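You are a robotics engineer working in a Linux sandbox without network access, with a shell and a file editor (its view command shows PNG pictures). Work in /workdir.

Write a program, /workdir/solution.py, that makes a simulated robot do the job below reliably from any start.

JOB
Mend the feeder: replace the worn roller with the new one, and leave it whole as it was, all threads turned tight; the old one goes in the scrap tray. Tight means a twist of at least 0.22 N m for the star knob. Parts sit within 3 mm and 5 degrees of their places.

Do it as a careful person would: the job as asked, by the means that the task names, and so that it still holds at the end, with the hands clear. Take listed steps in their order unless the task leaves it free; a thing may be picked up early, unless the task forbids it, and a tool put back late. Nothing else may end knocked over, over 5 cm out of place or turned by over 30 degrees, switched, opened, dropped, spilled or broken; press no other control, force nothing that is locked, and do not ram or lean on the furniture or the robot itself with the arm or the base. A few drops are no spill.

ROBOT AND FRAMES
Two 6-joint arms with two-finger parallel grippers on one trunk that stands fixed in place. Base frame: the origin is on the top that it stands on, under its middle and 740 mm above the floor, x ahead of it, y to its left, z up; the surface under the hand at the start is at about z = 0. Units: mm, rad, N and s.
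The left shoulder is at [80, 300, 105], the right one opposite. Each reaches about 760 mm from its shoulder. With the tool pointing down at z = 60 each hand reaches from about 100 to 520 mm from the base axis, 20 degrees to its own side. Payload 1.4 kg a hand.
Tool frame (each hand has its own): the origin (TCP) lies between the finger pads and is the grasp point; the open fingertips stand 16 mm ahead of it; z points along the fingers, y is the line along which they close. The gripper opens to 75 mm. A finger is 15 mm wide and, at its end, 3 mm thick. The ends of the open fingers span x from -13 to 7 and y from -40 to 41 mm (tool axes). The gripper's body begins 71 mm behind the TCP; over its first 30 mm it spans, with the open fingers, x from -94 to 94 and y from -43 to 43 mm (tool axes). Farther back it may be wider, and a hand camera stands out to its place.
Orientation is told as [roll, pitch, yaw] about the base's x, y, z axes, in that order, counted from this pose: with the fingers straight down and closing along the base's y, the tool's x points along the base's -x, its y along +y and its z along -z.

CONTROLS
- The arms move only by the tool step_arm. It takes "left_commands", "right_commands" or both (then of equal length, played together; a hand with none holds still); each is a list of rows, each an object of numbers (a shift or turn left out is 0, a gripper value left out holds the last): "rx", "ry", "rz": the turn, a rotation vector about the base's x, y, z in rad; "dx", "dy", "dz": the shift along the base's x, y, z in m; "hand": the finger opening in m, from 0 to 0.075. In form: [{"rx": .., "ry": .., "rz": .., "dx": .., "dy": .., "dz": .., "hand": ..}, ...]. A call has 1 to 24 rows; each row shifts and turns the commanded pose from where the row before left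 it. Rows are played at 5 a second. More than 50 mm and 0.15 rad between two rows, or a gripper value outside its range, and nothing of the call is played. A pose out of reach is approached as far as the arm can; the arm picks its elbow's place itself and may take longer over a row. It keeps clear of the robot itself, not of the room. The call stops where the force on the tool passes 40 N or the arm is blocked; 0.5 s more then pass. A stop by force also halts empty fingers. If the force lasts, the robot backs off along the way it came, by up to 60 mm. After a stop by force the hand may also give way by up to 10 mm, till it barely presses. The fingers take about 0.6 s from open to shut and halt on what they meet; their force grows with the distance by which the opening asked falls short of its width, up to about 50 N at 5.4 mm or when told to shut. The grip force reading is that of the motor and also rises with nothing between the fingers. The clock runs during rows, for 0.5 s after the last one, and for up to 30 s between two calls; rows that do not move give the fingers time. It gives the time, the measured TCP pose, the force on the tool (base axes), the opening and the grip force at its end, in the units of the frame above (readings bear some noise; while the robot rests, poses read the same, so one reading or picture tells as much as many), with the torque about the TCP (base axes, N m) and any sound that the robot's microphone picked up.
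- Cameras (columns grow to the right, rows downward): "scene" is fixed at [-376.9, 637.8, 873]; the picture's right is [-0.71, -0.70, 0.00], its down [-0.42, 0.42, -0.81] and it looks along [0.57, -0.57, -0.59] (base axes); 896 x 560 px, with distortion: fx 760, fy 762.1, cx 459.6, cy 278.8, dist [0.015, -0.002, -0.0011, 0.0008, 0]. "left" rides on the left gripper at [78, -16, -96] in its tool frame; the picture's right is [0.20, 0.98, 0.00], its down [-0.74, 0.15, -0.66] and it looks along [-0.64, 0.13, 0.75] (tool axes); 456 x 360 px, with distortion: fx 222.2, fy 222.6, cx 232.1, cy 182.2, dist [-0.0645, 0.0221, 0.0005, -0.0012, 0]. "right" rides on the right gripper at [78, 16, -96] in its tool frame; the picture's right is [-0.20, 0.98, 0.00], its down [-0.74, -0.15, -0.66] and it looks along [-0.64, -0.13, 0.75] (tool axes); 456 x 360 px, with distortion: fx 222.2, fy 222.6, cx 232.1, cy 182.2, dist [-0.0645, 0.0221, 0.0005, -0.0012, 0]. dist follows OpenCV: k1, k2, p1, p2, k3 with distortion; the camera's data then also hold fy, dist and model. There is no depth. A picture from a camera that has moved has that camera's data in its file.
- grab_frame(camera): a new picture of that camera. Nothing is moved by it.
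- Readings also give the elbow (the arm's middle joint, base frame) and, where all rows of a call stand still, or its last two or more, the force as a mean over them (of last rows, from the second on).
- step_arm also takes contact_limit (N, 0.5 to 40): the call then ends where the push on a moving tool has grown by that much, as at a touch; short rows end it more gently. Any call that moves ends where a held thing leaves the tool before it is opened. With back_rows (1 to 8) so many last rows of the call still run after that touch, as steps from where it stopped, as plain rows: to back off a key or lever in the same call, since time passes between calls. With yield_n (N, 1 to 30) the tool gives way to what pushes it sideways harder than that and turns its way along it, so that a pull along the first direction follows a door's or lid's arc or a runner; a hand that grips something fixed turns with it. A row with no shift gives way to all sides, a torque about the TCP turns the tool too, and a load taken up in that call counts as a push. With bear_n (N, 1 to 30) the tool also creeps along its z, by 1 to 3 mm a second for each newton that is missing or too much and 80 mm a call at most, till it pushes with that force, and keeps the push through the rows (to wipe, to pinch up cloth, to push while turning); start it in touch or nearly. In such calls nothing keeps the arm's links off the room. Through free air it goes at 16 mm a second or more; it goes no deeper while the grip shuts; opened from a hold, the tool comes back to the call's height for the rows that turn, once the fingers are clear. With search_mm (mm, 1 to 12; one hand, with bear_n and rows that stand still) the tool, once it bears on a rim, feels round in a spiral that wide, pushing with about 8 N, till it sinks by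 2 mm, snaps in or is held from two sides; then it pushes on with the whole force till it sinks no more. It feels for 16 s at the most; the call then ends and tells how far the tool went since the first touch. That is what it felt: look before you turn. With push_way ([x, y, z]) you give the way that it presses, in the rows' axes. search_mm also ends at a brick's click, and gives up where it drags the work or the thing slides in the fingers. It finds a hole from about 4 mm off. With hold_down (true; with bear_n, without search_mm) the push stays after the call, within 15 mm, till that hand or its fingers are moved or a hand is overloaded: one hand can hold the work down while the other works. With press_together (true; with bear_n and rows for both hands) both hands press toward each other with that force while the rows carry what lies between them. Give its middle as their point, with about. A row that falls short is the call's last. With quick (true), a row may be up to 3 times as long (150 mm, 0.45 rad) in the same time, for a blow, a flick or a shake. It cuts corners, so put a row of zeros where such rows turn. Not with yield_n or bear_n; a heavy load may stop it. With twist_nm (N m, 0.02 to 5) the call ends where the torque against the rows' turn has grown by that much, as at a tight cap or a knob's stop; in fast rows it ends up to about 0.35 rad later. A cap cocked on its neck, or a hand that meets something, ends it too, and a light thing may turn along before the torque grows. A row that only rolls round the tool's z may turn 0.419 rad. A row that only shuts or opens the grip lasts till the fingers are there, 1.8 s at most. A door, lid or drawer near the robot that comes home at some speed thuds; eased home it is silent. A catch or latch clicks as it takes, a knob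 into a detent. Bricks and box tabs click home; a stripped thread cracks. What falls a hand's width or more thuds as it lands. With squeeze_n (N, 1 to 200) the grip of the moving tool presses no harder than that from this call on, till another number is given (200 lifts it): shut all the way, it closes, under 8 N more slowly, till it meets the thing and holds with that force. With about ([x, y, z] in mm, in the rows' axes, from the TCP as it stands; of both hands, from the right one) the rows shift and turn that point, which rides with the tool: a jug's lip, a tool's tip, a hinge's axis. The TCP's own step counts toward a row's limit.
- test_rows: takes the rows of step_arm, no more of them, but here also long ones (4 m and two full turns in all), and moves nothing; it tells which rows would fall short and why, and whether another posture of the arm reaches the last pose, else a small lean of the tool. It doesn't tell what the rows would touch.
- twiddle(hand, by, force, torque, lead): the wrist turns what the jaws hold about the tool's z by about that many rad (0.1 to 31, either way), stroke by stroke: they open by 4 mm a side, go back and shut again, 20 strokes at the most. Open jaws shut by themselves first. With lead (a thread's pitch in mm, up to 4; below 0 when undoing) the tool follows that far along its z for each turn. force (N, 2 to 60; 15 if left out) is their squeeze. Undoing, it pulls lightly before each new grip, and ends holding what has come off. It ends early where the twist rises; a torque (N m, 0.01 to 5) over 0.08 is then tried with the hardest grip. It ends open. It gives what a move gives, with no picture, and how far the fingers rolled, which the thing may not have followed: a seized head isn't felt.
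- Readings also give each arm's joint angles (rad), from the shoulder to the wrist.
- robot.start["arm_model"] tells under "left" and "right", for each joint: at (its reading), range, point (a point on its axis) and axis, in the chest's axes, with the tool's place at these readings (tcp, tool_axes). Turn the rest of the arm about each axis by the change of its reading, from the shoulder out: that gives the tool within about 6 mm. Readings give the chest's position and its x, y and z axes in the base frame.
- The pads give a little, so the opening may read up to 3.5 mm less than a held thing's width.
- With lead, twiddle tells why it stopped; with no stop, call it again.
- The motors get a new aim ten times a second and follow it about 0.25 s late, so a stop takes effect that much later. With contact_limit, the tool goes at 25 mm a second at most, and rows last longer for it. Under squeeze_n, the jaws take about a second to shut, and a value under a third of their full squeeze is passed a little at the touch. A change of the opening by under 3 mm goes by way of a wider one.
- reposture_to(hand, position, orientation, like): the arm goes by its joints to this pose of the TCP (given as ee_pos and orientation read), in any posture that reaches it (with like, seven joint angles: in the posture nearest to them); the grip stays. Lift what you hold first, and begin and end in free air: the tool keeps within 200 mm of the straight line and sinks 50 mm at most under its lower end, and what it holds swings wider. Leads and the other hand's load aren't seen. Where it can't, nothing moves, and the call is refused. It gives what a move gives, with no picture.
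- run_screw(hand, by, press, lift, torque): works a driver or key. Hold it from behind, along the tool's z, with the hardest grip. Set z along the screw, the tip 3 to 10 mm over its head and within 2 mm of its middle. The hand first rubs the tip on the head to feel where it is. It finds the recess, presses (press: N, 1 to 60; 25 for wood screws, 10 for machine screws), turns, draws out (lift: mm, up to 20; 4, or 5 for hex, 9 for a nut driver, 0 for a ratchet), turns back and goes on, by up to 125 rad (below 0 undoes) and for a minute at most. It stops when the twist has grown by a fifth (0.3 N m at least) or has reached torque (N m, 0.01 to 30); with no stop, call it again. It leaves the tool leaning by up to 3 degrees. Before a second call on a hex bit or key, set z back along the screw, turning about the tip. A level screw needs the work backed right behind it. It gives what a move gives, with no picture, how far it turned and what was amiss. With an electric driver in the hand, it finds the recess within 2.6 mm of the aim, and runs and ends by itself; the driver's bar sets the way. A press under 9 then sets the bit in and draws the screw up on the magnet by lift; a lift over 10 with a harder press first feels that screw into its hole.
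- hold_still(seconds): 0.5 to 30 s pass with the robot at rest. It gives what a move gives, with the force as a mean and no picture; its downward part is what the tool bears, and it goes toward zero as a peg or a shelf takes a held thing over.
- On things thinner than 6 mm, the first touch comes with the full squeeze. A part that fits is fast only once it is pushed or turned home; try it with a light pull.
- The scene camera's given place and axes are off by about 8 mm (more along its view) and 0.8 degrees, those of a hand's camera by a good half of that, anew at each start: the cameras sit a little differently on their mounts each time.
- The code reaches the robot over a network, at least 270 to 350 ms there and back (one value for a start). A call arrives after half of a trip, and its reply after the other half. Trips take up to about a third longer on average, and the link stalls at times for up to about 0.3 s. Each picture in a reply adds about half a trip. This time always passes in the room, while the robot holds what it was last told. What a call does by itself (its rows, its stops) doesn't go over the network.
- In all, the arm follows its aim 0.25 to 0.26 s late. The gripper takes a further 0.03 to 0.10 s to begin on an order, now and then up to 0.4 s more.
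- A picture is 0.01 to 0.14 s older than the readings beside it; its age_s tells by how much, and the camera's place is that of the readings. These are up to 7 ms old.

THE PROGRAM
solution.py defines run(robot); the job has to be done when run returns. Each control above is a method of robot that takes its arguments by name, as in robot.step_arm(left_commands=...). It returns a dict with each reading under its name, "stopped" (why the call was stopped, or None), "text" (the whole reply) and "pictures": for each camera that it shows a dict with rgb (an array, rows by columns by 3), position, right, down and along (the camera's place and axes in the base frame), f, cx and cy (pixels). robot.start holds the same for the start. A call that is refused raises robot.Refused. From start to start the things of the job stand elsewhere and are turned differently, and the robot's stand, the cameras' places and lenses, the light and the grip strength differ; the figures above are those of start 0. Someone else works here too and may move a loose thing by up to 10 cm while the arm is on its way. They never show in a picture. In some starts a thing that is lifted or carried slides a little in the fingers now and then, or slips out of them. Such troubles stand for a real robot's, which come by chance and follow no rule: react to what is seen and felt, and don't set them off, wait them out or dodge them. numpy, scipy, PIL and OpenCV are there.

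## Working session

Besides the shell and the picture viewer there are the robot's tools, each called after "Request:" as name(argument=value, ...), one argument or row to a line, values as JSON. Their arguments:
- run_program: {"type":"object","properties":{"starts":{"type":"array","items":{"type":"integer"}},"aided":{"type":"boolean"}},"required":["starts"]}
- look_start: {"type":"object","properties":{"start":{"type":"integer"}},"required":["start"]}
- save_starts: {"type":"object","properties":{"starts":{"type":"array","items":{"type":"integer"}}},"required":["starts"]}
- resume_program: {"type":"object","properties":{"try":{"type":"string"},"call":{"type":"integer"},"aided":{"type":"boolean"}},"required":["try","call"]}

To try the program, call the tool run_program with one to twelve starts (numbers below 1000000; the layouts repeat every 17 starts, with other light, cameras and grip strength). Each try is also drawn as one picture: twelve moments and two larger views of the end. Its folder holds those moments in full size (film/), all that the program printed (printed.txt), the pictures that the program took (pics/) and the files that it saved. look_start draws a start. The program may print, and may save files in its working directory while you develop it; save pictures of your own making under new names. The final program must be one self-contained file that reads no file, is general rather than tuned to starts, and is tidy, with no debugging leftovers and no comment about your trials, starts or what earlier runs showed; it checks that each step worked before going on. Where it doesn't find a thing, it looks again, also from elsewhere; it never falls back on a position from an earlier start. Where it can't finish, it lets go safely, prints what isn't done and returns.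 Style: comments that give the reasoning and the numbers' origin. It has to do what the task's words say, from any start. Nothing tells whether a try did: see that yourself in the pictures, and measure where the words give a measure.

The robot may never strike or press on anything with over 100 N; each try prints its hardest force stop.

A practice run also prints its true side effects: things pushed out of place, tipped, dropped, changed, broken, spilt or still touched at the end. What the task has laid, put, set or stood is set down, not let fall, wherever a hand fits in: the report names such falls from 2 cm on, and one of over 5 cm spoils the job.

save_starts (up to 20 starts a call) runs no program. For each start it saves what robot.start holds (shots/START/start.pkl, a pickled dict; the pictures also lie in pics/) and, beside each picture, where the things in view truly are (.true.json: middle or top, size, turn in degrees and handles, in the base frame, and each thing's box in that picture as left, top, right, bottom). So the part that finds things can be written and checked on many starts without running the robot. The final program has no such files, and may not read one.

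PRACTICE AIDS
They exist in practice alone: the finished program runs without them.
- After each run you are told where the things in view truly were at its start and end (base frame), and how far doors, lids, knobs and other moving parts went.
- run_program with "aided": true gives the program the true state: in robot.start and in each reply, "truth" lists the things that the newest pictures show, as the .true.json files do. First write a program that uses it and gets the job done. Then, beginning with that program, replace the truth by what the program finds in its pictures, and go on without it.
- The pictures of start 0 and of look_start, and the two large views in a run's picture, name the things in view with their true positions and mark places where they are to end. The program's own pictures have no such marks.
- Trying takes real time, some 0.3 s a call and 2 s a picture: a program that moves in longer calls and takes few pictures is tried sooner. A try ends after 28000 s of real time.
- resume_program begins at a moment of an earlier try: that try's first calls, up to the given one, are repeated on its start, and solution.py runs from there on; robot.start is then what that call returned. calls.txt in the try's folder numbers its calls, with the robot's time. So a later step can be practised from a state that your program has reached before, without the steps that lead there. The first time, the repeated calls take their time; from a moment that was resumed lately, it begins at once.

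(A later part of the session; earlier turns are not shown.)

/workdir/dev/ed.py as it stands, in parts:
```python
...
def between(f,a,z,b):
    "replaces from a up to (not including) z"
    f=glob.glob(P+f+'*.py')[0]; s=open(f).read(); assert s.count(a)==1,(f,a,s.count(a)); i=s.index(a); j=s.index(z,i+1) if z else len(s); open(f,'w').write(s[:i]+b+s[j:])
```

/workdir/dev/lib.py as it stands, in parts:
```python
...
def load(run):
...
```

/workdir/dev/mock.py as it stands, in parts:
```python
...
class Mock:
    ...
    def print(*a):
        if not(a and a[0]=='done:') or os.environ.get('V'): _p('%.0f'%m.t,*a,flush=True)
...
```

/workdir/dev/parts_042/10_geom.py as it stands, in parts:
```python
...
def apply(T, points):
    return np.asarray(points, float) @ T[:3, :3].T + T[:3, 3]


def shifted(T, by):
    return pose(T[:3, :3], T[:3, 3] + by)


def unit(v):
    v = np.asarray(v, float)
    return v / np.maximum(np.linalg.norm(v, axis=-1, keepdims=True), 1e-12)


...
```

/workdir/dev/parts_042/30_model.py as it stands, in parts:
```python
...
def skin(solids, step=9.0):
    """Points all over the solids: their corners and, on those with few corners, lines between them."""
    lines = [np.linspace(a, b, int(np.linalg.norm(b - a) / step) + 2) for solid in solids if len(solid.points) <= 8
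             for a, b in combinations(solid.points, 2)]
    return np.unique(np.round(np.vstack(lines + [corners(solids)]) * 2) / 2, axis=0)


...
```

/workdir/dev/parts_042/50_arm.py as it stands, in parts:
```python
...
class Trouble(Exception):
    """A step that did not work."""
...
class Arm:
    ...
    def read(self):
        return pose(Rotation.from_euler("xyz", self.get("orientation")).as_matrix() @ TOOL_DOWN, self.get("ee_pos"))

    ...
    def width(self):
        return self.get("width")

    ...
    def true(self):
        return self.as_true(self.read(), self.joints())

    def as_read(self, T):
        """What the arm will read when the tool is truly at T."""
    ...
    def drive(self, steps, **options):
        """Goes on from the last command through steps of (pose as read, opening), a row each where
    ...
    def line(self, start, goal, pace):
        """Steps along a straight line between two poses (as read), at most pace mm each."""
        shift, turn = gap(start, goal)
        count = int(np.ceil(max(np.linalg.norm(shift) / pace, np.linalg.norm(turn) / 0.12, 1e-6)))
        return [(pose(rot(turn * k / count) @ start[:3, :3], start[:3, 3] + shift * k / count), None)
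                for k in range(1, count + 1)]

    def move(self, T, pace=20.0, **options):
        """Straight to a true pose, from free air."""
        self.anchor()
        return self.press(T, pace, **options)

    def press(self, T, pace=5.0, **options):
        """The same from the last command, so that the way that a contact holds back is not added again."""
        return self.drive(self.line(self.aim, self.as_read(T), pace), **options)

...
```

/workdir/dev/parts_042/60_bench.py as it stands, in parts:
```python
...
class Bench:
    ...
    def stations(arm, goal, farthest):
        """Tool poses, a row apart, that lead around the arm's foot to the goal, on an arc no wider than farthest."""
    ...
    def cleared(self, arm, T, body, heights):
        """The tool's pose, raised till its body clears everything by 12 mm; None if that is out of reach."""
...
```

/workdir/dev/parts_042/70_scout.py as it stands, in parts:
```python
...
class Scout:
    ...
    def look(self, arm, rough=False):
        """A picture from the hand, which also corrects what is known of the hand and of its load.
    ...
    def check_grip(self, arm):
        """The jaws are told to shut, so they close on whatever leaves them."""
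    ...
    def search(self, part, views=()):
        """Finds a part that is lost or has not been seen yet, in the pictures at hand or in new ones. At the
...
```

View /workdir/pics/a.png

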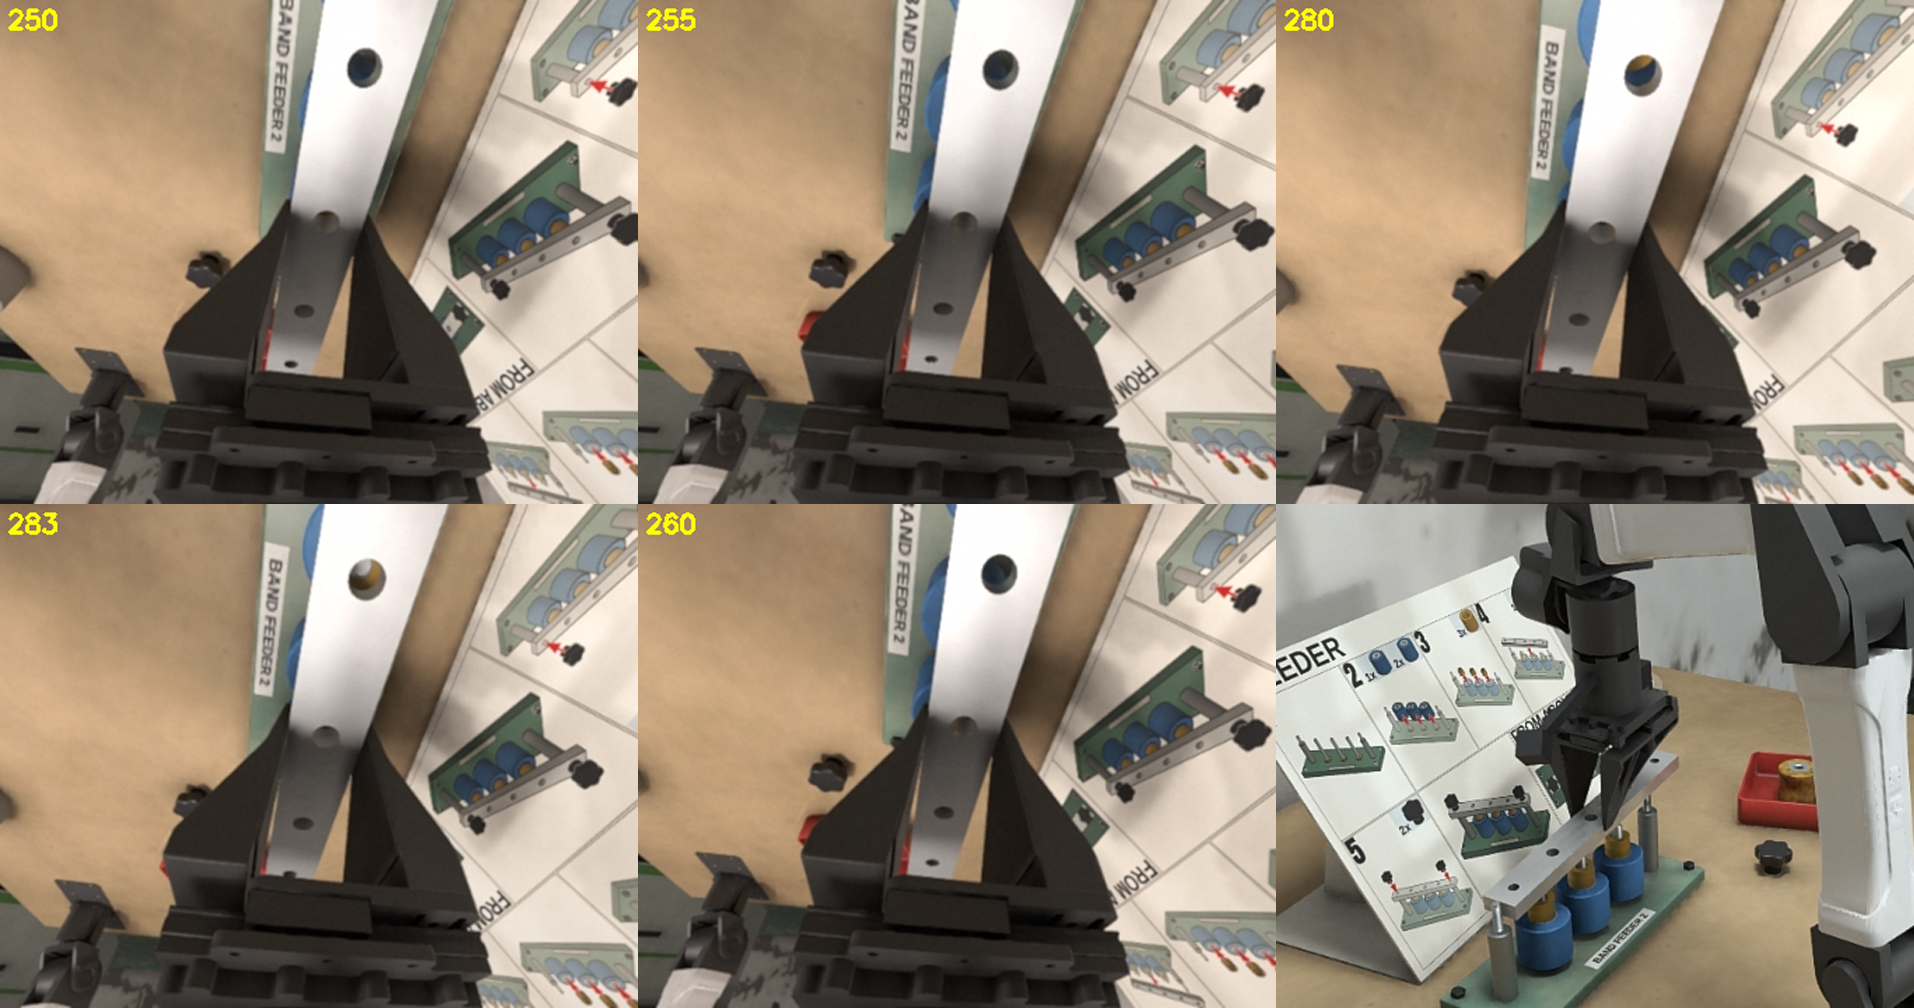

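```bash
cd /workdir; python3 - <<'EOF'
import glob,re,numpy as np
rows=[]
for f in sorted(glob.glob('runs/0[234]*/trace.txt')):
    t=open(f).read()
    if 'INJECTED' in t or 'FAULTS' in t: continue
    last=None
    for l in t.split('\n'):
        m=re.search(r'held (-?[\d.]+) \[(.*)\]',l)
        if m:
            v=np.array(m.group(2).split(),float)
            if np.linalg.norm(v[:3])>3 or abs(v[4])>2.5: print(f[5:-10],l.split()[0],l.split()[1],m.group(1),v)
            rows.append(v)
print(len(rows))
EOF
```

```text
025_start31 274 #90 0.79 [-2.59 -0.51 -1.5  -0.01  0.6   0.42]
025_start34 276 #89 0.73 [-1.12 -0.44 -3.7  -0.01  0.33  0.28]
025_start34 281 #91 0.70 [-1.22 -0.49 -3.68 -0.01  0.5   0.45]
025_start35 130 #42 0.40 [-4.11  0.2   1.78 -0.    1.47  0.08]
025_start39 137 #41 0.56 [-4.52 -0.02  1.89 -0.   -0.04 -0.11]
026_start27 333 #123 0.84 [ 0.95  0.13  3.14 -0.   -0.31  0.01]
026_start31 432 #167 0.60 [ 0.97  0.29  1.16  0.13  6.98 -0.41]
034_start42 122 #39 0.57 [-4.12  0.08  1.18 -0.01  0.28  0.11]
034_start42 128 #41 0.63 [-4.51  0.03  1.28 -0.01  0.36 -0.02]
034_start43 124 #38 0.81 [-3.52  0.26 -1.4   0.    1.53 -0.14]
034_start43 129 #40 0.96 [-3.69  0.34 -1.23  0.    1.58 -0.3 ]
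034_start43 440 #188 0.53 [ 1.1   0.56  0.19 -0.01 -6.4   0.43]
034_start43 445 #190 0.98 [ 0.82  0.72  0.81 -0.03 -6.96  0.56]
034_start44 123 #40 0.55 [-6.22  0.24  0.91 -0.    1.07 -0.02]
034_start44 128 #42 0.41 [-6.36 -0.07  1.07 -0.01  1.17  0.11]
034_start47 134 #39 0.75 [-3.5   0.16 -1.08  0.    1.15 -0.04]
034_start47 139 #41 0.42 [-3.55 -0.07 -0.9  -0.    1.23 -0.13]
034_start47 237 #68 0.06 [-4.66  0.26 -3.82  0.   -0.36 -0.06]
034_start47 247 #71 0.73 [-3.72  0.32 -3.33  0.   -0.26 -0.14]
035_start50 309 #118 0.80 [ 0.44  0.44  3.5   0.02 -2.44  0.04]
035_start50 402 #173 0.63 [ 0.26  0.47  4.46  0.   -0.65  0.15]
035_start50 409 #178 0.83 [ 0.18  0.51  4.55  0.01 -0.7   0.15]
035_start50 411 #180 0.85 [ 0.18  0.51  4.56  0.01 -0.71  0.16]
035_start53 119 #38 0.02 [-5.45  0.21 -2.39  0.    0.54 -0.04]
035_start53 124 #40 0.72 [-5.61  0.13 -2.25 -0.    0.6  -0.08]
035_start55 236 #71 0.42 [-4.35 -0.03  2.14 -0.    1.07  0.03]
035_start56 128 #43 0.73 [-2.3   0.15 -2.35  0.   -0.22 -0.03]
035_start56 427 #186 0.89 [-0.11  0.33  3.59  0.04 -3.16  0.06]
035_start56 434 #191 0.96 [-0.16  0.35  3.63  0.08 -3.23  0.12]
035_start56 444 #197 0.70 [-0.35  0.31  9.34  0.02 -4.22  0.01]
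035_start56 504 #235 0.83 [ 2.2   0.32  2.62  0.   -0.22 -0.01]
035_start56 510 #240 0.82 [ 2.33  0.33  2.31  0.   -0.07  0.02]
035_start56 516 #245 0.84 [ 2.21  0.33  2.59  0.   -0.17 -0.  ]
035_start58 251 #84 0.85 [-4.2  -0.41 -0.11 -0.    0.98  0.26]
035_start58 260 #87 0.65 [-4.24 -0.55 -0.11 -0.01  1.04  0.46]
035_start58 395 #168 0.33 [-1.86  0.77 -7.51  0.06  3.76 -0.39]
035_start59 132 #38 0.71 [-3.26  0.23 -1.77  0.   -0.   -0.14]
035_start59 137 #40 0.84 [-3.23  0.13 -1.76  0.   -0.   -0.34]
042_start60 122 #37 0.09 [-0.24  0.38 -6.79  0.01  1.41 -0.2 ]
042_start60 127 #39 0.90 [ 0.02  0.39 -6.86  0.02  1.3  -0.5 ]
042_start60 232 #72 0.71 [ 3.08  0.16 -0.57  0.   -0.77  0.14]
042_start60 240 #74 0.63 [ 2.96  0.   -0.5  -0.   -0.76 -0.03]
042_start60 292 #108 0.39 [ 0.99  0.17  4.04 -0.   -0.64  0.  ]
042_start60 297 #111 1.00 [ 0.76  0.14  4.22  0.   -0.7   0.01]
042_start70 234 #72 0.70 [-3.8   0.28 -0.82 -0.    1.03  0.06]
042_start70 241 #74 0.69 [-4.05  0.05 -0.59 -0.01  1.14  0.09]
042_start72 119 #37 0.71 [ 2.5   0.48  2.54 -0.    0.65  0.04]
042_start72 124 #39 0.87 [ 2.39  0.43  2.71 -0.    0.64 -0.13]
042_start72 224 #68 0.76 [-4.73  0.29 -1.06 -0.01  0.58  0.12]
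042_start72 232 #70 0.57 [-5.13  0.03 -0.84 -0.01  0.76  0.2 ]
044_start80 116 #37 0.53 [-1.09  0.24  3.13  0.    1.39 -0.02]
044_start80 121 #39 0.94 [-1.31  0.23  3.42  0.    1.49 -0.24]
044_start80 222 #69 0.49 [-1.21  0.22 -4.11  0.    0.07  0.18]
044_start80 230 #71 0.40 [-1.97 -0.21 -3.88 -0.    0.28  0.16]
044_start80 348 #137 0.93 [-0.44  0.27  4.6   0.01 -2.16 -0.03]
044_start80 354 #142 0.93 [-0.42  0.3   4.56  0.01 -2.19 -0.06]
044_start81 124 #39 0.58 [-3.85  0.38 -0.09  0.    0.57 -0.06]
044_start81 128 #41 0.54 [-4.26  0.26  0.16  0.    0.76 -0.12]
044_start81 232 #69 0.82 [-3.84  0.44 -1.58 -0.01 -0.97  0.04]
044_start81 239 #71 0.72 [-3.82  0.55 -1.57 -0.01 -0.95  0.1 ]
044_start83 370 #152 0.76 [-0.34  0.62 -3.58  0.11  2.03 -0.13]
044_start84 120 #36 0.90 [-3.67  0.31 -1.15 -0.    0.35  0.06]
044_start84 126 #38 0.68 [-4.17  0.08 -0.93 -0.    0.55  0.  ]
044_start85 289 #91 0.68 [-4.96 -0.4  -2.24 -0.01  1.42  0.47]
044_start85 295 #93 0.60 [-4.94 -0.53 -2.25 -0.01  1.51  0.57]
044_start88 223 #70 0.77 [ 4.78  0.3  -0.7   0.   -0.07 -0.08]
044_start88 231 #73 0.36 [ 3.93 -0.03 -0.78 -0.01 -0.02 -0.19]
1226
```

```bash
cd /workdir; cat > /tmp/res.py <<'EOF'
import glob,pickle,numpy as np
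out=[];seq=[]
for f in sorted(glob.glob('runs/04[24]*/log.pkl'))+sorted(glob.glob('runs/03[458]*/log.pkl')):
    h=open(f,'rb'); cmd={}; prev={}
    while True:
        try: e=pickle.load(h)
        except Exception: break
        if e['what']=='start':
            for s in ('left','right'): cmd[s]=np.array(e['start'][s+'_ee_pos']); prev[s]=np.zeros(3)
        if e['what']=='call' and e['name']=='step_arm':
            s='left' if 'left_commands' in e['args'] else 'right'; rows=e['args'][s+'_commands']; r=e['reply']
            d=np.array([[x.get(k,0) for k in('dx','dy','dz')] for x in rows])*1000
            cmd[s]=cmd[s]+d.sum(0); p=np.array(r[s+'_ee_pos'])
            if r['stopped'] or 'out of reach' in r['text']: cmd[s]=p; prev[s]=np.zeros(3); continue
            off=cmd[s]-p
            out.append((np.linalg.norm(off[:2]),np.linalg.norm((off-prev[s])[:2]),off[2],np.linalg.norm(d[:,:2],axis=1).sum(),len(rows),f[5:-8],e['n'],e['args'].get('quick',False),np.linalg.norm(r[s+'_contact_force'])))
            prev[s]=off
a=np.array([o[:5] for o in out]); long=(a[:,3]>40)&np.array([not o[7] for o in out])
print(long.sum(),'offset xy',np.percentile(a[long,0],[50,90,99,99.9,100]).round(1),'change',np.percentile(a[long,1],[50,90,99,99.9,100]).round(1),'z',np.percentile(a[long,2],[0,1,50,99,100]).round(1))
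for o in sorted([o for o,l in zip(out,long) if l],key=lambda o:-o[1])[:14]: print(np.round(o[:4],1),o[4:])
print('all'); 
for o in sorted(out,key=lambda o:-o[0])[:14]: print(np.round(o[:4],1),o[4:])
EOF
python3 /tmp/res.py
```

```text
1996 offset xy [ 2.6  4.6  6.8  9.5 12.5] change [ 2.7  5.   6.9  9.1 15.7] z [-11.1  -6.3   0.3   7.4  11.4]
[ 12.5  15.7  -1.5 158.8] (8, '038_start127', 201, False, np.float64(3.78021163428716))
[  9.5  11.    4.8 385.6] (24, '038_start122', 142, False, np.float64(2.3345235059857505))
[  8.    9.1   9.  404.7] (22, '038_start126', 137, False, np.float64(3.865229618017538))
[  5.7   8.   -2.2 209.3] (11, '035_start53', 187, False, np.float64(7.105631569396206))
[  5.9   8.    2.9 422. ] (24, '038_start121', 113, False, np.float64(7.4926630779716765))
[  4.8   8.    4.1 462.2] (24, '038_start124', 299, False, np.float64(3.944616584663204))
[  4.6   7.9   2.7 165.4] (10, '035_start53', 530, False, np.float64(5.591064299397745))
[  2.5   7.9   1.4 384. ] (20, '035_start56', 252, False, np.float64(3.4828149534535995))
[  3.4   7.8   4.2 518.4] (24, '035_start53', 464, False, np.float64(5.025932749251625))
[  3.6   7.6   7.9 257.1] (11, '038_start122', 143, False, np.float64(8.465222974027323))
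[  7.3   7.6   7.6 195.9] (13, '035_start56', 234, False, np.float64(9.32630687893123))
[  8.5   7.5  -1.1 487.3] (24, '035_start48', 10, False, np.float64(3.6891733491393435))
[  4.9   7.4   0.6 523.5] (24, '035_start53', 553, False, np.float64(5.435071296680476))
[  4.5   7.3  -1.3 205.7] (11, '038_start127', 702, False, np.float64(2.7892651361962706))
all
[ 19.4  19.4 -13.2  23.4] (2, '038_start125', 148, False, np.float64(1.7146428199482249))
[ 16.4   3.2 -14.3   2.2] (3, '038_start125', 149, False, np.float64(3.3346664001066135))
[ 12.5  15.7  -1.5 158.8] (8, '038_start127', 201, False, np.float64(3.78021163428716))
[ 10.6   4.1   6.4 138.8] (14, '038_start125', 137, False, np.float64(2.9698484809834995))
[10.3  2.2 -0.   7.7] (3, '038_start127', 117, False, np.float64(1.57797338380595))
[9.8 2.8 6.  3.3] (2, '038_start127', 119, False, np.float64(5.005996404313531))
[9.7 3.5 6.1 3.4] (1, '034_start45', 185, False, np.float64(7.0285133563222315))
[  9.5  11.    4.8 385.6] (24, '038_start122', 142, False, np.float64(2.3345235059857505))
[9.4 1.  5.8 2.5] (1, '034_start45', 186, False, np.float64(4.561797891182818))
[9.1 5.7 7.3 4.6] (1, '044_start81', 106, False, np.float64(2.7073972741361767))
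[ 9.   6.  13.7  5.2] (2, '038_start121', 134, False, np.float64(4.50111097397076))
[8.7 3.4 1.5 0.9] (3, '044_start85', 111, False, np.float64(2.839013913315678))
[8.7 4.3 3.1 6.4] (1, '038_start123', 336, False, np.float64(4.370354676682431))
[8.7 4.4 7.8 3.6] (2, '035_start51', 174, False, np.float64(2.6076809620810595))
```

```bash
cd /workdir; cat > /tmp/e2.py <<'EOF'
exec(open('/workdir/dev/ed.py').read())
between('60','    def route(self, arm, goal, width):',None,'''    def arc(self, arm, goal, body, heights):
        """Clear tool poses that end above the goal, or None. Only the leaflet asks for over 190 mm; rather
        than climb it, the hand is drawn in for the way round."""
        paths = []
        for farthest in (np.inf, 330, 290, 250, TURNING_ROOM):
            path = [self.cleared(arm, T, body, heights) for T in self.stations(arm, goal, farthest)]
            if all(T is not None for T in path):
                paths.append(np.array(path))
                if paths[-1][:, 2, 3].max() <= max(path[0][2, 3], path[-1][2, 3], 190):
                    break
        return min(paths, key=lambda path: path[:, 2, 3].max(), default=None)

    def route(self, arm, goal, width):
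        """Steps that lead straight up and to a place above the goal, or None. A loose roller may stand anywhere,
        unseen. A load may slide down the fingers: it gets 8 mm more where the arm reaches that high."""
        heights, hand = np.maximum(self.heights(margin=12), ROLLER.size[2]), arm.skin(max(arm.width(), width or 0))
        loads = [apply(arm.in_hand, arm.held.kind.skin) + slide * UP for slide in (8, 0)] if arm.held else [hand[:0]]
        for load in loads:
            path = self.arc(arm, goal, np.vstack([hand, load]), heights)
            if path is not None:
                # The tool trails its command, so it waits a row at the top before it goes sideways.
                path[:, 2, 3] = [path[max(k - 1, 0):k + 2, 2, 3].max() for k in range(len(path))]
                return arm.line(arm.read(), arm.as_read(path[0]), 20) + [(arm.as_read(T), width) for T in path]
        return None
''')
between('70','''            if arm.drive(steps):
                return
''','''        raise Trouble(f"the {arm.side} hand was stopped on its way")''','''            played = arm.drive(steps)
            if played and np.linalg.norm((arm.aim - arm.read())[:2, 3]) < 12:      # friction leaves up to 10 mm
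                return
            self.check_grip(arm)
            if played:      # something holds it back softly: take the push off, and see how the load hangs
                arm.press(arm.true())
                if arm.held:
                    self.look(arm)
            elif not arm.fell_short:
                break
            elif arm.too_near:
                hand = apply(arm.true(), arm.skin(arm.width()))
                away = (hand[:, None] - self.bench.pillars).reshape(-1, 3) * [1, 1, 0]
                arm.move(shifted(arm.true(), 9 * unit(min(away, key=np.linalg.norm))))
''')
EOF
python3 /tmp/e2.py; sed -n 22,52p dev/parts/70_scout.py; grep -n "LAY" dev/lib.py dev/mock.py | cut -c1-900; wc dev/mock.py
```

```text
    # -- moving

    def travel(self, arm, goal, width=None):
        """Goes to a place above the goal. One arm works at a time; the other waits off to its side."""
        if self.working not in (None, arm):
            self.rest(self.working)
        self.working = arm
        for _ in range(3):
            steps = self.bench.route(arm, goal, width)
            if steps is None:
                raise Trouble(f"the {arm.side} hand has no clear way to {np.round(goal[:3, 3])}")
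            arm.anchor()
            played = arm.drive(steps)
            if played and np.linalg.norm((arm.aim - arm.read())[:2, 3]) < 12:      # friction leaves up to 10 mm
                return
            self.check_grip(arm)
            if played:      # something holds it back softly: take the push off, and see how the load hangs
                arm.press(arm.true())
                if arm.held:
                    self.look(arm)
            elif not arm.fell_short:
                break
            elif arm.too_near:
                hand = apply(arm.true(), arm.skin(arm.width()))
                away = (hand[:, None] - self.bench.pillars).reshape(-1, 3) * [1, 1, 0]
                arm.move(shifted(arm.true(), 9 * unit(min(away, key=np.linalg.norm))))
        raise Trouble(f"the {arm.side} hand was stopped on its way")

    def rest(self, arm):
        heading = np.sign(arm.foot[1])
        self.travel(arm, tool_pose(arm.around(heading, 220, 175), heading))
dev/lib.py:22:LAY={0:((370,-50),(387,272),(395,-341)),1:((370,50),(203,98),(246,-147)),2:((370,300),(324,503),(226,122)),3:((270,300),(126,509),(193,38)),4:((320,250),(202,508),(166,39)),5:((370,50),(357,286),(206,-167)),6:((370,250),(350,496),(300,-91)),7:((370,50),(242,107),(255,-141)),8:((320,300),(211,426),(223,20)),9:((320,300),(134,441),(155,48)),10:((370,50),(354,341),(209,-226)),11:((320,200),(255,461),(275,-47)),12:((320,250),(201,410),(319,-23)),13:((370,150),(215,49),(223,-136)),14:((370,50),(273,200),(416,-234)),15:((370,150),(196,204),(293,-160)),16:((370,200),(236,478),(264,-119))}
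dev/mock.py:26:        f,n,t=LAY[lay]; s.F=F=upright([*f,0]); s.frame=Item('frame',FRAME,F)
dev/mock.py:107:        a.qf=np.clip(a.qf,q-m.PLAY*1.1,q+m.PLAY*1.1); free=m.chain.forward(a.qf)[0]; T=m.as_true(free,a.qf); T0=T.copy(); o=a.held; a.mz=0
  233  1177 17968 dev/mock.py
```

```bash
cd /workdir; cat dev/mock.py
```

```text
# usage: mock.py layout seed [troubles: m(ove) s(lide) d(rop)] [pitch deg]
import os
os.environ['OMP_NUM_THREADS']=os.environ['OPENBLAS_NUM_THREADS']='1'
exec(open('/workdir/dev/lib.py').read())
cv2.setNumThreads(1)
COL=dict(bench=0,green=-.35,blue=-.5,red=-.4,black=-1.4,alu=.2,steel=-.3,white=.3,worn=-.5,brass=-.3)
def rgb_of(m):
    a,b=np.array(MATERIALS[m][2:4])+[0.2,-0.26]; g=4.95+COL[m]-(a+b)/3
    return np.exp([g+a,g,g+b])-8
def mockfingers(T,w,mir):
    it=[Item('hand',[block([-85,-60,-95],[10,60,-66],'black')],T)]
    for s in (-1,1): it.append(Item('hand',MF[(s,mir)],T@pose(None,[0,s*w/2,0])))
    return it
MF={}
for mir in (0,1):
  for s in (-1,1):
    L=FINGER_LINES[-s if mir else s]*[1,-1 if mir else 1,1]
    MF[(s,mir)]=[Solid([L[1],L[2],L[3],L[4],[6,0,-12.5],[-32,s*1.2,-12.5]],'black'),Solid([L[0],L[1],[6,0,-12.5],[-32,s*1.2,-12.5],L[5],[6,s*2,-60],[-59,s*20,-50]],'black')]
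class Obj(Item):
    def __init__(s,name,kind,T): super().__init__(name,kind.solids,T); s.kind=kind; s.turns=None; s.on=None
class MArm: pass
class Mock:
    class Refused(Exception): pass
    def __init__(s,lay,seed,tr='',pitch=None):
        s.rng=rng=np.random.default_rng(seed*100+lay); s.st=st=pickle.load(open(f'/workdir/shots/{lay}/start.pkl','rb')); s.t=0; s.calls=0; s.pics=0; s.tr=tr; s.said=set(); s.mock_time=0
        f,n,t=LAY[lay]; s.F=F=upright([*f,0]); s.frame=Item('frame',FRAME,F)
        s.objs=[Obj('worn' if i==1 else 'roller',WORN if i==1 else ROLLER,F@q) for i,q in enumerate(ROLLER_SEATS)]+[Obj('collar%d'%i,COLLAR,F@q) for i,q in enumerate(COLLAR_SEATS)]+[Obj('bar',BAR,F@BAR_SEATS[0])]+[Obj('knob%d'%i,KNOB,F@q@upright([0,0,0],rng.uniform(0,1))) for i,q in enumerate(KNOB_SEATS)]
        for o in s.objs:
            o.on=o.T[:2,3].copy()
            if o.kind is KNOB: o.turns=-0.04
        s.objs+=[Obj('new',ROLLER,upright([*n,0])),Obj('tray',TRAY,upright([*t,0],rng.uniform(0,6)))]
        d=rng.uniform(72,170); d=-96.5; lt=[t for t in (thing(json.load(open(f'/workdir/shots/{lay}/pics/000_{c}.true.json'))['things'],'leaflet') for c in('scene','left','right')) if t][0]
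        s.leaf=Item('leaflet',[Solid([[x,y,z] for y in(-210,210) for x,z in((d,0),(d+135,265),(d+190,0))],'white')],upright([*lt['centre'][:2],0],np.radians(lt['yaw']+90)))
        s.feet=Item('feet',[rod(45,0,90,'black',(60,y),sides=12) for y in(-300,300)]+[rod(45,0,45,'steel',(0,0),sides=12)],np.eye(4))
        s.arms={}
        class L: reading=st
        for h in('left','right'):
            a=MArm(); m=Arm(L,h); a.m=m; a.h=h
            e=rng.normal(size=len(m.SPREAD))*np.array([.003,.03,.03,.05,2,2,1,.01,.01]+[.6]*3+[.003]*3+[.004]*3+[0]*6)
            if pitch is not None: e[1]=np.radians(pitch)
            m.errors=e; a.cmd=m.read(); a.q=m.joints(); a.qf=a.q.copy(); a.read=m.read(); a.true=m.as_true(a.read,a.q); a.w=a.wc=75.; a.held=None; a.force=np.zeros(3); a.mz=0
            a.mount=twist_pose(np.r_[rng.normal(size=3)*2.5,rng.normal(size=3)*.003],m.mount[:3,3])@m.mount; s.arms[h]=a
        g=View(st['pictures']['scene']).given; s.scene=twist_pose(np.r_[rng.normal(size=3)*5,rng.normal(size=3)*.008],g[:3,3])@g
        s.rays={c:unit(View(p).rays(cells(View(p),1)[0])).astype(np.float32) for c,p in st['pictures'].items()}
        s.start=s.reading(); s.start['arm_model']=st['arm_model']; s.start['chest position']=st['chest position']; s.start['pictures']={c:s.picture(c) for c in s.rays}
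        s.move_left=2*tr.count('m'); s.drop_at=int(os.environ.get('DROP',rng.integers(1,11))) if 'd' in tr else -1; s.lifts=0
    def say(s,*a):
        k=' '.join(map(str,a[:3]))
        if k not in s.said: s.said.add(k); print('   MOCK t=%.0f'%s.t,*a)
    def picture(s,c):
        t0=time.time(); p=dict(s.st['pictures'][c]); items=[s.frame,s.leaf,s.feet]+s.objs
        if c=='scene': T=s.scene
        else:
            a=s.arms[c]; T=a.true@a.mount; g=a.read@a.m.mount; p.update(position=g[:3,3],right=g[:3,0],down=g[:3,1],along=g[:3,2])
        for a in s.arms.values(): items=items+mockfingers(a.true,a.w,a.h=='right')
        v=View(p); v.T=T; H,W=v.height,v.width; rays=(s.rays[c]@T[:3,:3].T.astype(np.float32)).reshape(H,W,3); o=T[:3,3]
        depth=np.where(rays[...,2]<-.05,-o[2]/np.minimum(rays[...,2],-.05),1e5); im=np.where((depth<2500)[...,None],rgb_of('bench'),rgb_of('steel')).astype(np.float32)
        for it in items:
            lo=apply(inv(it.T),o); M=inv(T)@it.T
            for so in it.solids:
                L=apply(M,so.points)
                if L[:,2].max()<5: continue
                if L[:,2].min()<5: x0,y0,x1,y1=0,0,W,H
                else:
                    px=L[:,:2]/L[:,2:]*v.K[0,0]+v.K[:2,2]; m=3+0.09*np.abs(px-v.K[:2,2]).max()*(c!='scene')+(c=='scene')*3; x0,y0=np.clip(px.min(0)-m,0,[W,H]).astype(int); x1,y1=np.clip(px.max(0)+m+1,0,[W,H]).astype(int)
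                if x1<=x0 or y1<=y0: continue
                d=so.hit(lo,rays[y0:y1,x0:x1].reshape(-1,3)@it.T[:3,:3]).reshape(y1-y0,x1-x0); m=d<depth[y0:y1,x0:x1]
                depth[y0:y1,x0:x1][m]=d[m]; im[y0:y1,x0:x1][m]=rgb_of(so.material)
        im=cv2.GaussianBlur(im,(0,0),0.7); im+=s.rng.standard_normal(im.shape,dtype=np.float32)*1.5; p['rgb']=np.clip(im,0,255).astype(np.uint8); s.pics+=1; s.mock_time+=time.time()-t0
        return p
    def grab_frame(s,camera): s.t+=0.55; s.calls+=1; return dict(stopped=None,text='',pictures={camera:s.picture(camera)})
    def reading(s,stopped=None,text=''):
        r=dict(t=round(s.t,1),stopped=stopped,text=text)
        for h,a in s.arms.items():
            q=np.zeros(7); q[a.m.chain.used]=a.q
            r.update({h+'_ee_pos':a.read[:3,3].round(1),h+'_orientation':Rotation.from_matrix(a.read[:3,:3]@TOOL_DOWN).as_euler('xyz').round(3),h+'_width':round(a.w,1),h+'_finger_force':min(50,9*max(a.w-a.wc,0)),h+'_joint angles':q.round(3),h+'_contact_force':a.force,h+'_ft_torque':[0,0,a.mz+0.07+s.rng.normal()*.03]})
        return r
    def support(s,o,T):
        "lowest allowed underside height for o at T, and its axis if guided"
        if tilt_of(T)<0.2 and o.kind is not TRAY:
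            pins=STUDS if o.kind is KNOB else (0,) if o.kind is BAR else SHAFTS
            for y in pins:
                c=apply(s.F,[0,y,0])[:2]; e=np.linalg.norm(T[:2,3]-c)+(115*abs(wrap(yaw_of(T)-yaw_of(s.F)-np.pi/2,np.pi)) if o.kind is BAR else 0)
                if e<12 or o.on is not None and np.allclose(o.on,c):
                    top=108 if o.kind in(KNOB,BAR) else 95.5
                    if (o.on is not None or e<1.5 and tilt_of(T)<.05):
                        z=105 if o.kind is KNOB else 83 if o.kind is BAR else max([22]+[p.T[2,3]+p.kind.size[2]-.4*(p.kind is not COLLAR) for p in s.objs if p is not o and p.kind in(ROLLER,WORN,COLLAR) and p.on is not None and np.allclose(p.on,c) and p.T[2,3]<T[2,3]+8])
                        return z,c,top
                    return top,None,top
        tr=s.objs[-1]; z=4 if np.abs(apply(inv(tr.T),T[:3,3])[:2]).max()<65 else 0
        l=apply(inv(s.F),apply(T,o.kind.middle))
        if abs(l[0])<50 and abs(l[1])<145: z=16.3
        return z+T[2,3]-apply(T,o.kind.skin)[:,2].min(),None,0
    def selfhit(s,a,T,q):
        P=apply(T,a.m.skin(a.w)); J=a.m.chain.forward(q)[1]
        def seg(u,v): d=v-u; t=np.clip((P-u)@d/(d@d),0,1); return np.linalg.norm(P-u-t[:,None]*d,axis=1).min()
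        return seg(J[1],J[2])<48 or min(seg(np.array([60,y,0.]),np.array([60,y,105.])) for y in(-300,300))<66 or seg(np.zeros(3),105*UP)<62
    def test_rows(s,left_commands=None,right_commands=None):
        a=s.arms['left' if left_commands else 'right']; T=a.cmd; s.t+=.35; s.calls+=1; s.tests=getattr(s,'tests',0)+1; rows=left_commands or right_commands
        for r in rows: T=pose(rot([r[x] for x in('rx','ry','rz')])@T[:3,:3],T[:3,3]+[1000*r[x] for x in('dx','dy','dz')])
        q=a.m.chain.solve(T)
        return dict(stopped=None,text='left hand would fall short: row %d (row)'%len(rows) if a.m.chain.room(q)<0 or s.selfhit(a,T,q) else 'every row is in reach')
    def settle(s,a):
        m=a.m; q=m.chain.solve(a.cmd,a.q); s.why=''
        if m.chain.room(q)<0: return False
        if a.cmd is not a.read and s.selfhit(a,a.cmd,q): s.why=" would meet the robot's body"; return False
        a.qf=np.clip(a.qf,q-m.PLAY*1.1,q+m.PLAY*1.1); free=m.chain.forward(a.qf)[0]; T=m.as_true(free,a.qf); T0=T.copy(); o=a.held; a.mz=0
        if o is not None:
            P=T@a.rel
            if o.turns is not None:
                d=wrap(yaw_of(P)-yaw_of(o.T)); nt=o.turns+d/2/np.pi; back=0
                if nt<0 and d<=2e-3: a.mz=-nt*360*0.022
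                o.turns=nt; a.on_turn=d; o.T=upright([*o.on,97+1.25*max(nt,0)+0.4*(nt>1)],yaw_of(P)); T=shifted(T,o.T[:3,3]-P[:3,3])
                if nt>6.03: o.turns=None; o.free_yaw=0
                if a.mz>0.9: s.say('overtight',o.name,a.mz)
            else:
                z,c,top=s.support(o,P)
                if P[2,3]<z: T=shifted(T,(z-P[2,3])*UP)
                zz=max(z,P[2,3])
                if c is not None and zz<top: o.on=c; T=shifted(T,np.r_[c-P[:2,3],0]*max(0,1-0.5/max(np.linalg.norm(c-P[:2,3]),1e-6)))
                else: o.on=None
                d=wrap(yaw_of(T@a.rel)-yaw_of(o.T)); o.T=T@a.rel
                if o.kind is KNOB and o.on is not None and zz<=105.05 and d<0:
                    o.free_yaw=getattr(o,'free_yaw',0)+d
                    if o.free_yaw<-.4: o.turns=6.0; o.free_yaw=0
        low=apply(T,np.vstack([MF[(k,a.h=='right')][0].points+[0,k*a.w/2,0] for k in(-1,1)]))[:,2].min()
        if low<0: T=shifted(T,-low*UP); s.say('tips','on','bench',round(low,1))
        if o is not None and o.turns is None: o.T=T@a.rel
        a.true=T; a.force=(T-T0)[:3,3]*.8; a.read=shifted(free,(T-T0)[:3,3]); a.q=m.chain.solve(a.read,a.qf)
        if a.q is None: a.q=a.qf
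        return True
    def collide(s,a):
        pts=[('hand',apply(a.true,a.m.skin(a.w)))]
        if a.held is not None and a.held.on is None: pts.append((a.held.name,apply(a.held.T,a.held.kind.skin)))
        if pts[0][1][:,2].min()<-3: s.say('COLLISION','hand','bench',pts[0][1][:,2].min().round(1))
        for nm,P in pts:
            lo,hi=P.min(0),P.max(0)
            for it in [s.frame,s.leaf,s.feet]+s.objs:
                if it is a.held: continue
                L=None
                for so in it.solids:
                    c=apply(it.T,so.middle)
                    if np.linalg.norm(np.maximum(np.maximum(lo-c,c-hi),0))>so.radius: continue
                    if L is None: L=apply(inv(it.T),P)
                    n=L[np.linalg.norm(L-so.middle,axis=1)<so.radius]
                    if len(n) and (pen:=-(n@so.planes[:,:3].T+so.planes[:,3]).max(1).min())>2.2: s.say('COLLISION',nm,it.name,round(pen,1),a.true[:3,3])
    def fingers(s,a):
        if a.held is not None and a.wc>a.w+1:
            o=a.held; a.held=None; s.release(o)
        if a.held is None:
            if a.wc<a.w:
                for o in s.objs:
                    L=apply(inv(a.true)@o.T,o.kind.skin); c=apply(inv(a.true)@o.T,o.kind.middle)
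                    if o.kind is BAR and abs(x:=apply(inv(o.T)@a.true,GRIP_POINT)[0])<130: c=apply(inv(a.true)@o.T,[x,0,7])
                    if abs(c[0])<14 and abs(c[1])<12 and -12<c[2]<28 and np.ptp(L[:,1])>a.wc:
                        w=np.ptp(L[:,1]); 
                        if o.kind is KNOB and tilt_of(o.T)<.2:
                            d=wrap(yaw_of(a.true)-yaw_of(o.T),np.pi/3)
                            if abs(d)<.2:
                                o.T=o.T@upright([0,0,0],d); w=32.6
                                if o.turns is not None: o.turns+=d/2/np.pi
                        if o.kind is BAR: o.T=o.T@upright([0,0,0],wrap(yaw_of(a.true)-yaw_of(o.T),np.pi)); w=32
                        if np.hypot(c[0],c[1])>3.5 and tilt_of(o.T)<.2 and tilt_of(a.true@pose(TOOL_DOWN))<.1: s.say('grip off',o.name,c)
                        a.held=o; a.rel=shifted(inv(a.true)@o.T,[0,-c[1],0]); a.w=w-.4; a.z0=a.true[2,3]; a.counted=False; return
            a.w=max(a.wc,0)
    def release(s,o,drop=False):
        if o.turns is not None: return
        T=o.T; t=tilt_of(T)
        if o.on is None:
            rests=o.kind.rests+([r@twist_pose(np.r_[0,0,0,np.pi,0,0],o.kind.middle) for r in o.kind.rests[:1]] if o.kind is not KNOB else [])
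            r=min(rests,key=lambda r:abs(tilt_of(r)-t)); c=apply(T,o.kind.middle); low=apply(T,o.kind.skin)[:,2].min()
            yaw=yaw_of(T) if tilt_of(r)<.1 else np.arctan2(T[1,2],T[0,2])+np.pi/2
            if drop:
                r=o.kind.rests[s.rng.integers(len(o.kind.rests))]; yaw+=s.rng.normal()*(.2 if o.kind is BAR else 2)
                for k in range(999):
                    c2=c+np.r_[s.rng.normal(size=2)*(30+k),0]; P=apply(upright(c2*[1,1,0],yaw)@r,o.kind.skin); l=apply(inv(s.F),P)
                    free=all(np.linalg.norm((P-p.T[:3,3])[:,:2],axis=1).min()>p.kind.size[0]*.7+5 for p in s.objs if p is not o and p.on is None) and np.linalg.norm(P[:,None,:2]-[[60,300],[60,-300],[0,0]],axis=2).min()>70
                    if not((l[:,0]>-55)&(abs(l[:,1])<150)).any() and l[:,0].max()<40 and free: break
                    if o.kind is not BAR and abs(l[:,0].mean())<42 and abs(l[:,1].mean())<125 and all(np.linalg.norm(l[:,:2].mean(0)-[0,y])>rr+o.kind.size[0]*.6 for y,rr in((-115,11),(115,11),(-60,25),(0,25),(60,25))): break
                c=c2
            elif low>8: s.say('FALL',o.name,low)
            if o.kind is not KNOB and tilt_of(r)>3: r=o.kind.rests[0]
            T=upright(c*[1,1,0],yaw)@r
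        else: T=upright(T[:3,3],yaw_of(T))
        o.T=shifted(T,(s.support(o,T)[0]-T[2,3])*UP)
    def trouble(s,a):
        o=a.held
        if o is not None and o.turns is None and (o.on is None or o.kind is not KNOB) and a.true[2,3]>a.z0+12:
            if not a.counted: a.counted=True; s.lifts+=1
            if s.lifts==s.drop_at and s.rng.random()<(.15 if o.on is None else .06): a.held=None; a.w=a.wc; s.drop_at=-1; s.release(o,True); print('   MOCK drop',o.name,o.T[:3,3],np.degrees(tilt_of(o.T))); return True
            if 's' in s.tr and o.on is None and s.rng.random()<.012:
                tw=np.r_[s.rng.normal()*2,0,abs(s.rng.normal())*2,0,s.rng.normal()*.06,0]; a.rel=twist_pose(tw,GRIP_POINT)@a.rel; print('   MOCK slide',o.name,tw)
        if os.environ.get('BAR') and s.objs[6].on is None and s.objs[6] is not a.held and a.true[2,3]>100 and not hasattr(s,'bar_set'): x,y,w=map(float,os.environ['BAR'].split(',')); s.objs[6].T=upright([x,y,0],np.radians(w)); s.bar_set=1
        if s.move_left and s.t>60:
            for o in s.objs:
                if o.on is None and all(b.held is not o for b in s.arms.values()) and 90<np.linalg.norm((a.true-o.T)[:2,3])<130 and s.rng.random()<.02 and not(o.name in('tray','worn') and s.objs[1].on is None and s.objs[1] is not a.held):
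                    for k in range(99):
                        d=np.r_[s.rng.uniform(-70,70,2),0]; P=apply(o.T,o.kind.skin)+d; l=apply(inv(s.F),P)
                        if not((l[:,0]>-70)&(abs(l[:,1])<165)).any() and l[:,0].max()<40 and all(np.linalg.norm((P[:,None]-apply(p.T,p.kind.skin)[::7])[...,:2],axis=2).min()>25 for p in s.objs if p is not o and p.on is None) and np.linalg.norm(P[:,None,:2]-[[60,300],[60,-300],[0,0]],axis=2).min()>55 and P[:,0].min()>-60 and not(a.held is not None and a.held.kind is BAR): o.T=shifted(o.T,d); s.move_left-=1; print('   MOCK moved',o.name,d); return
    def step_arm(s,left_commands=None,right_commands=None,quick=False,contact_limit=None,twist_nm=None,squeeze_n=None):
        t0=time.time(); s.calls+=1; s.t+=.85; a=s.arms['left' if left_commands else 'right']; rows=left_commands or right_commands; k=3 if quick else 1; stop=None; text=''
        assert 1<=len(rows)<=24
        f0=np.linalg.norm(a.force); m0=a.mz
        for r in rows:
            d=np.array([r.get(x,0) for x in('dx','dy','dz')])*1000; w=np.array([r.get(x,0) for x in('rx','ry','rz')])
            assert np.linalg.norm(d)<=50*k and np.linalg.norm(w)<=.15*k and 0<=r.get('hand',0)<=.075
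            s.t+=max(.2,np.linalg.norm(d)/25 if contact_limit else 0)+(.4 if len(rows)==1 and 'hand' in r else 0)
            if 'hand' in r: a.wc=r['hand']*1000; s.fingers(a)
            a.cmd=pose(rot(w)@a.cmd[:3,:3],a.cmd[:3,3]+d)
            if not s.settle(a): text='out of reach'+s.why; s.say('OUT','of','reach'+s.why,a.cmd[:3,3])
            s.collide(a)
            if s.trouble(a): stop='thing left'
            f=np.linalg.norm(a.force)
            if f>40 or contact_limit and f-f0>contact_limit: stop='force'; print('   MOCK force stop',a.force,a.true[:3,3])
            if twist_nm and a.mz-m0>twist_nm: stop='twist'; a.cmd=pose(rot((a.mz/0.022/57.3)*UP)@a.read[:3,:3],a.read[:3,3]); s.settle(a); break
            if stop or text: a.cmd=a.read; s.settle(a); break
        s.mock_time+=time.time()-t0
        return s.reading(stop,text)
    def verdict(s):
        o={p.name:p for p in s.objs}; bad=[]
        for n,seat in (('new',ROLLER_SEATS[1]),('collar1',COLLAR_SEATS[1]),('bar',BAR_SEATS[0]),('knob0',KNOB_SEATS[0]),('knob1',KNOB_SEATS[1])):
            if np.linalg.norm((o[n].T-s.F@seat)[:3,3])>2: bad.append(n)
        if o['bar'].T[:3,0]@(s.F@BAR_SEATS[0])[:3,0]<0: bad.append('bar turned')
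        if np.abs(apply(inv(o['tray'].T),o['worn'].T[:3,3])[:2]).max()>45: bad.append('worn')
        tq=[round(float(-(o[k].turns or 0)*360*.022),2) for k in('knob0','knob1')]
        return ('FAIL',bad) if bad or min(tq)<.22 else 'OK',tq
if __name__=='__main__':
    A=sys.argv; m=Mock(int(A[1]),int(A[2]),A[3] if len(A)>3 else '',float(A[4]) if len(A)>4 else None); t=time.time()
    if os.environ.get('V'): exec(open('/workdir/dev/spy.py').read())
    _p=print
    def print(*a):
        if not(a and a[0]=='done:') or os.environ.get('V'): _p('%.0f'%m.t,*a,flush=True)
    run(m); _p('RESULT',A[1:],m.verdict(),'tests',getattr(m,'tests',0),'sim %.0f calls %d pics %d cpu %.0f (mock %.0f)'%(m.t,m.calls,m.pics,time.time()-t-m.mock_time,m.mock_time))
```

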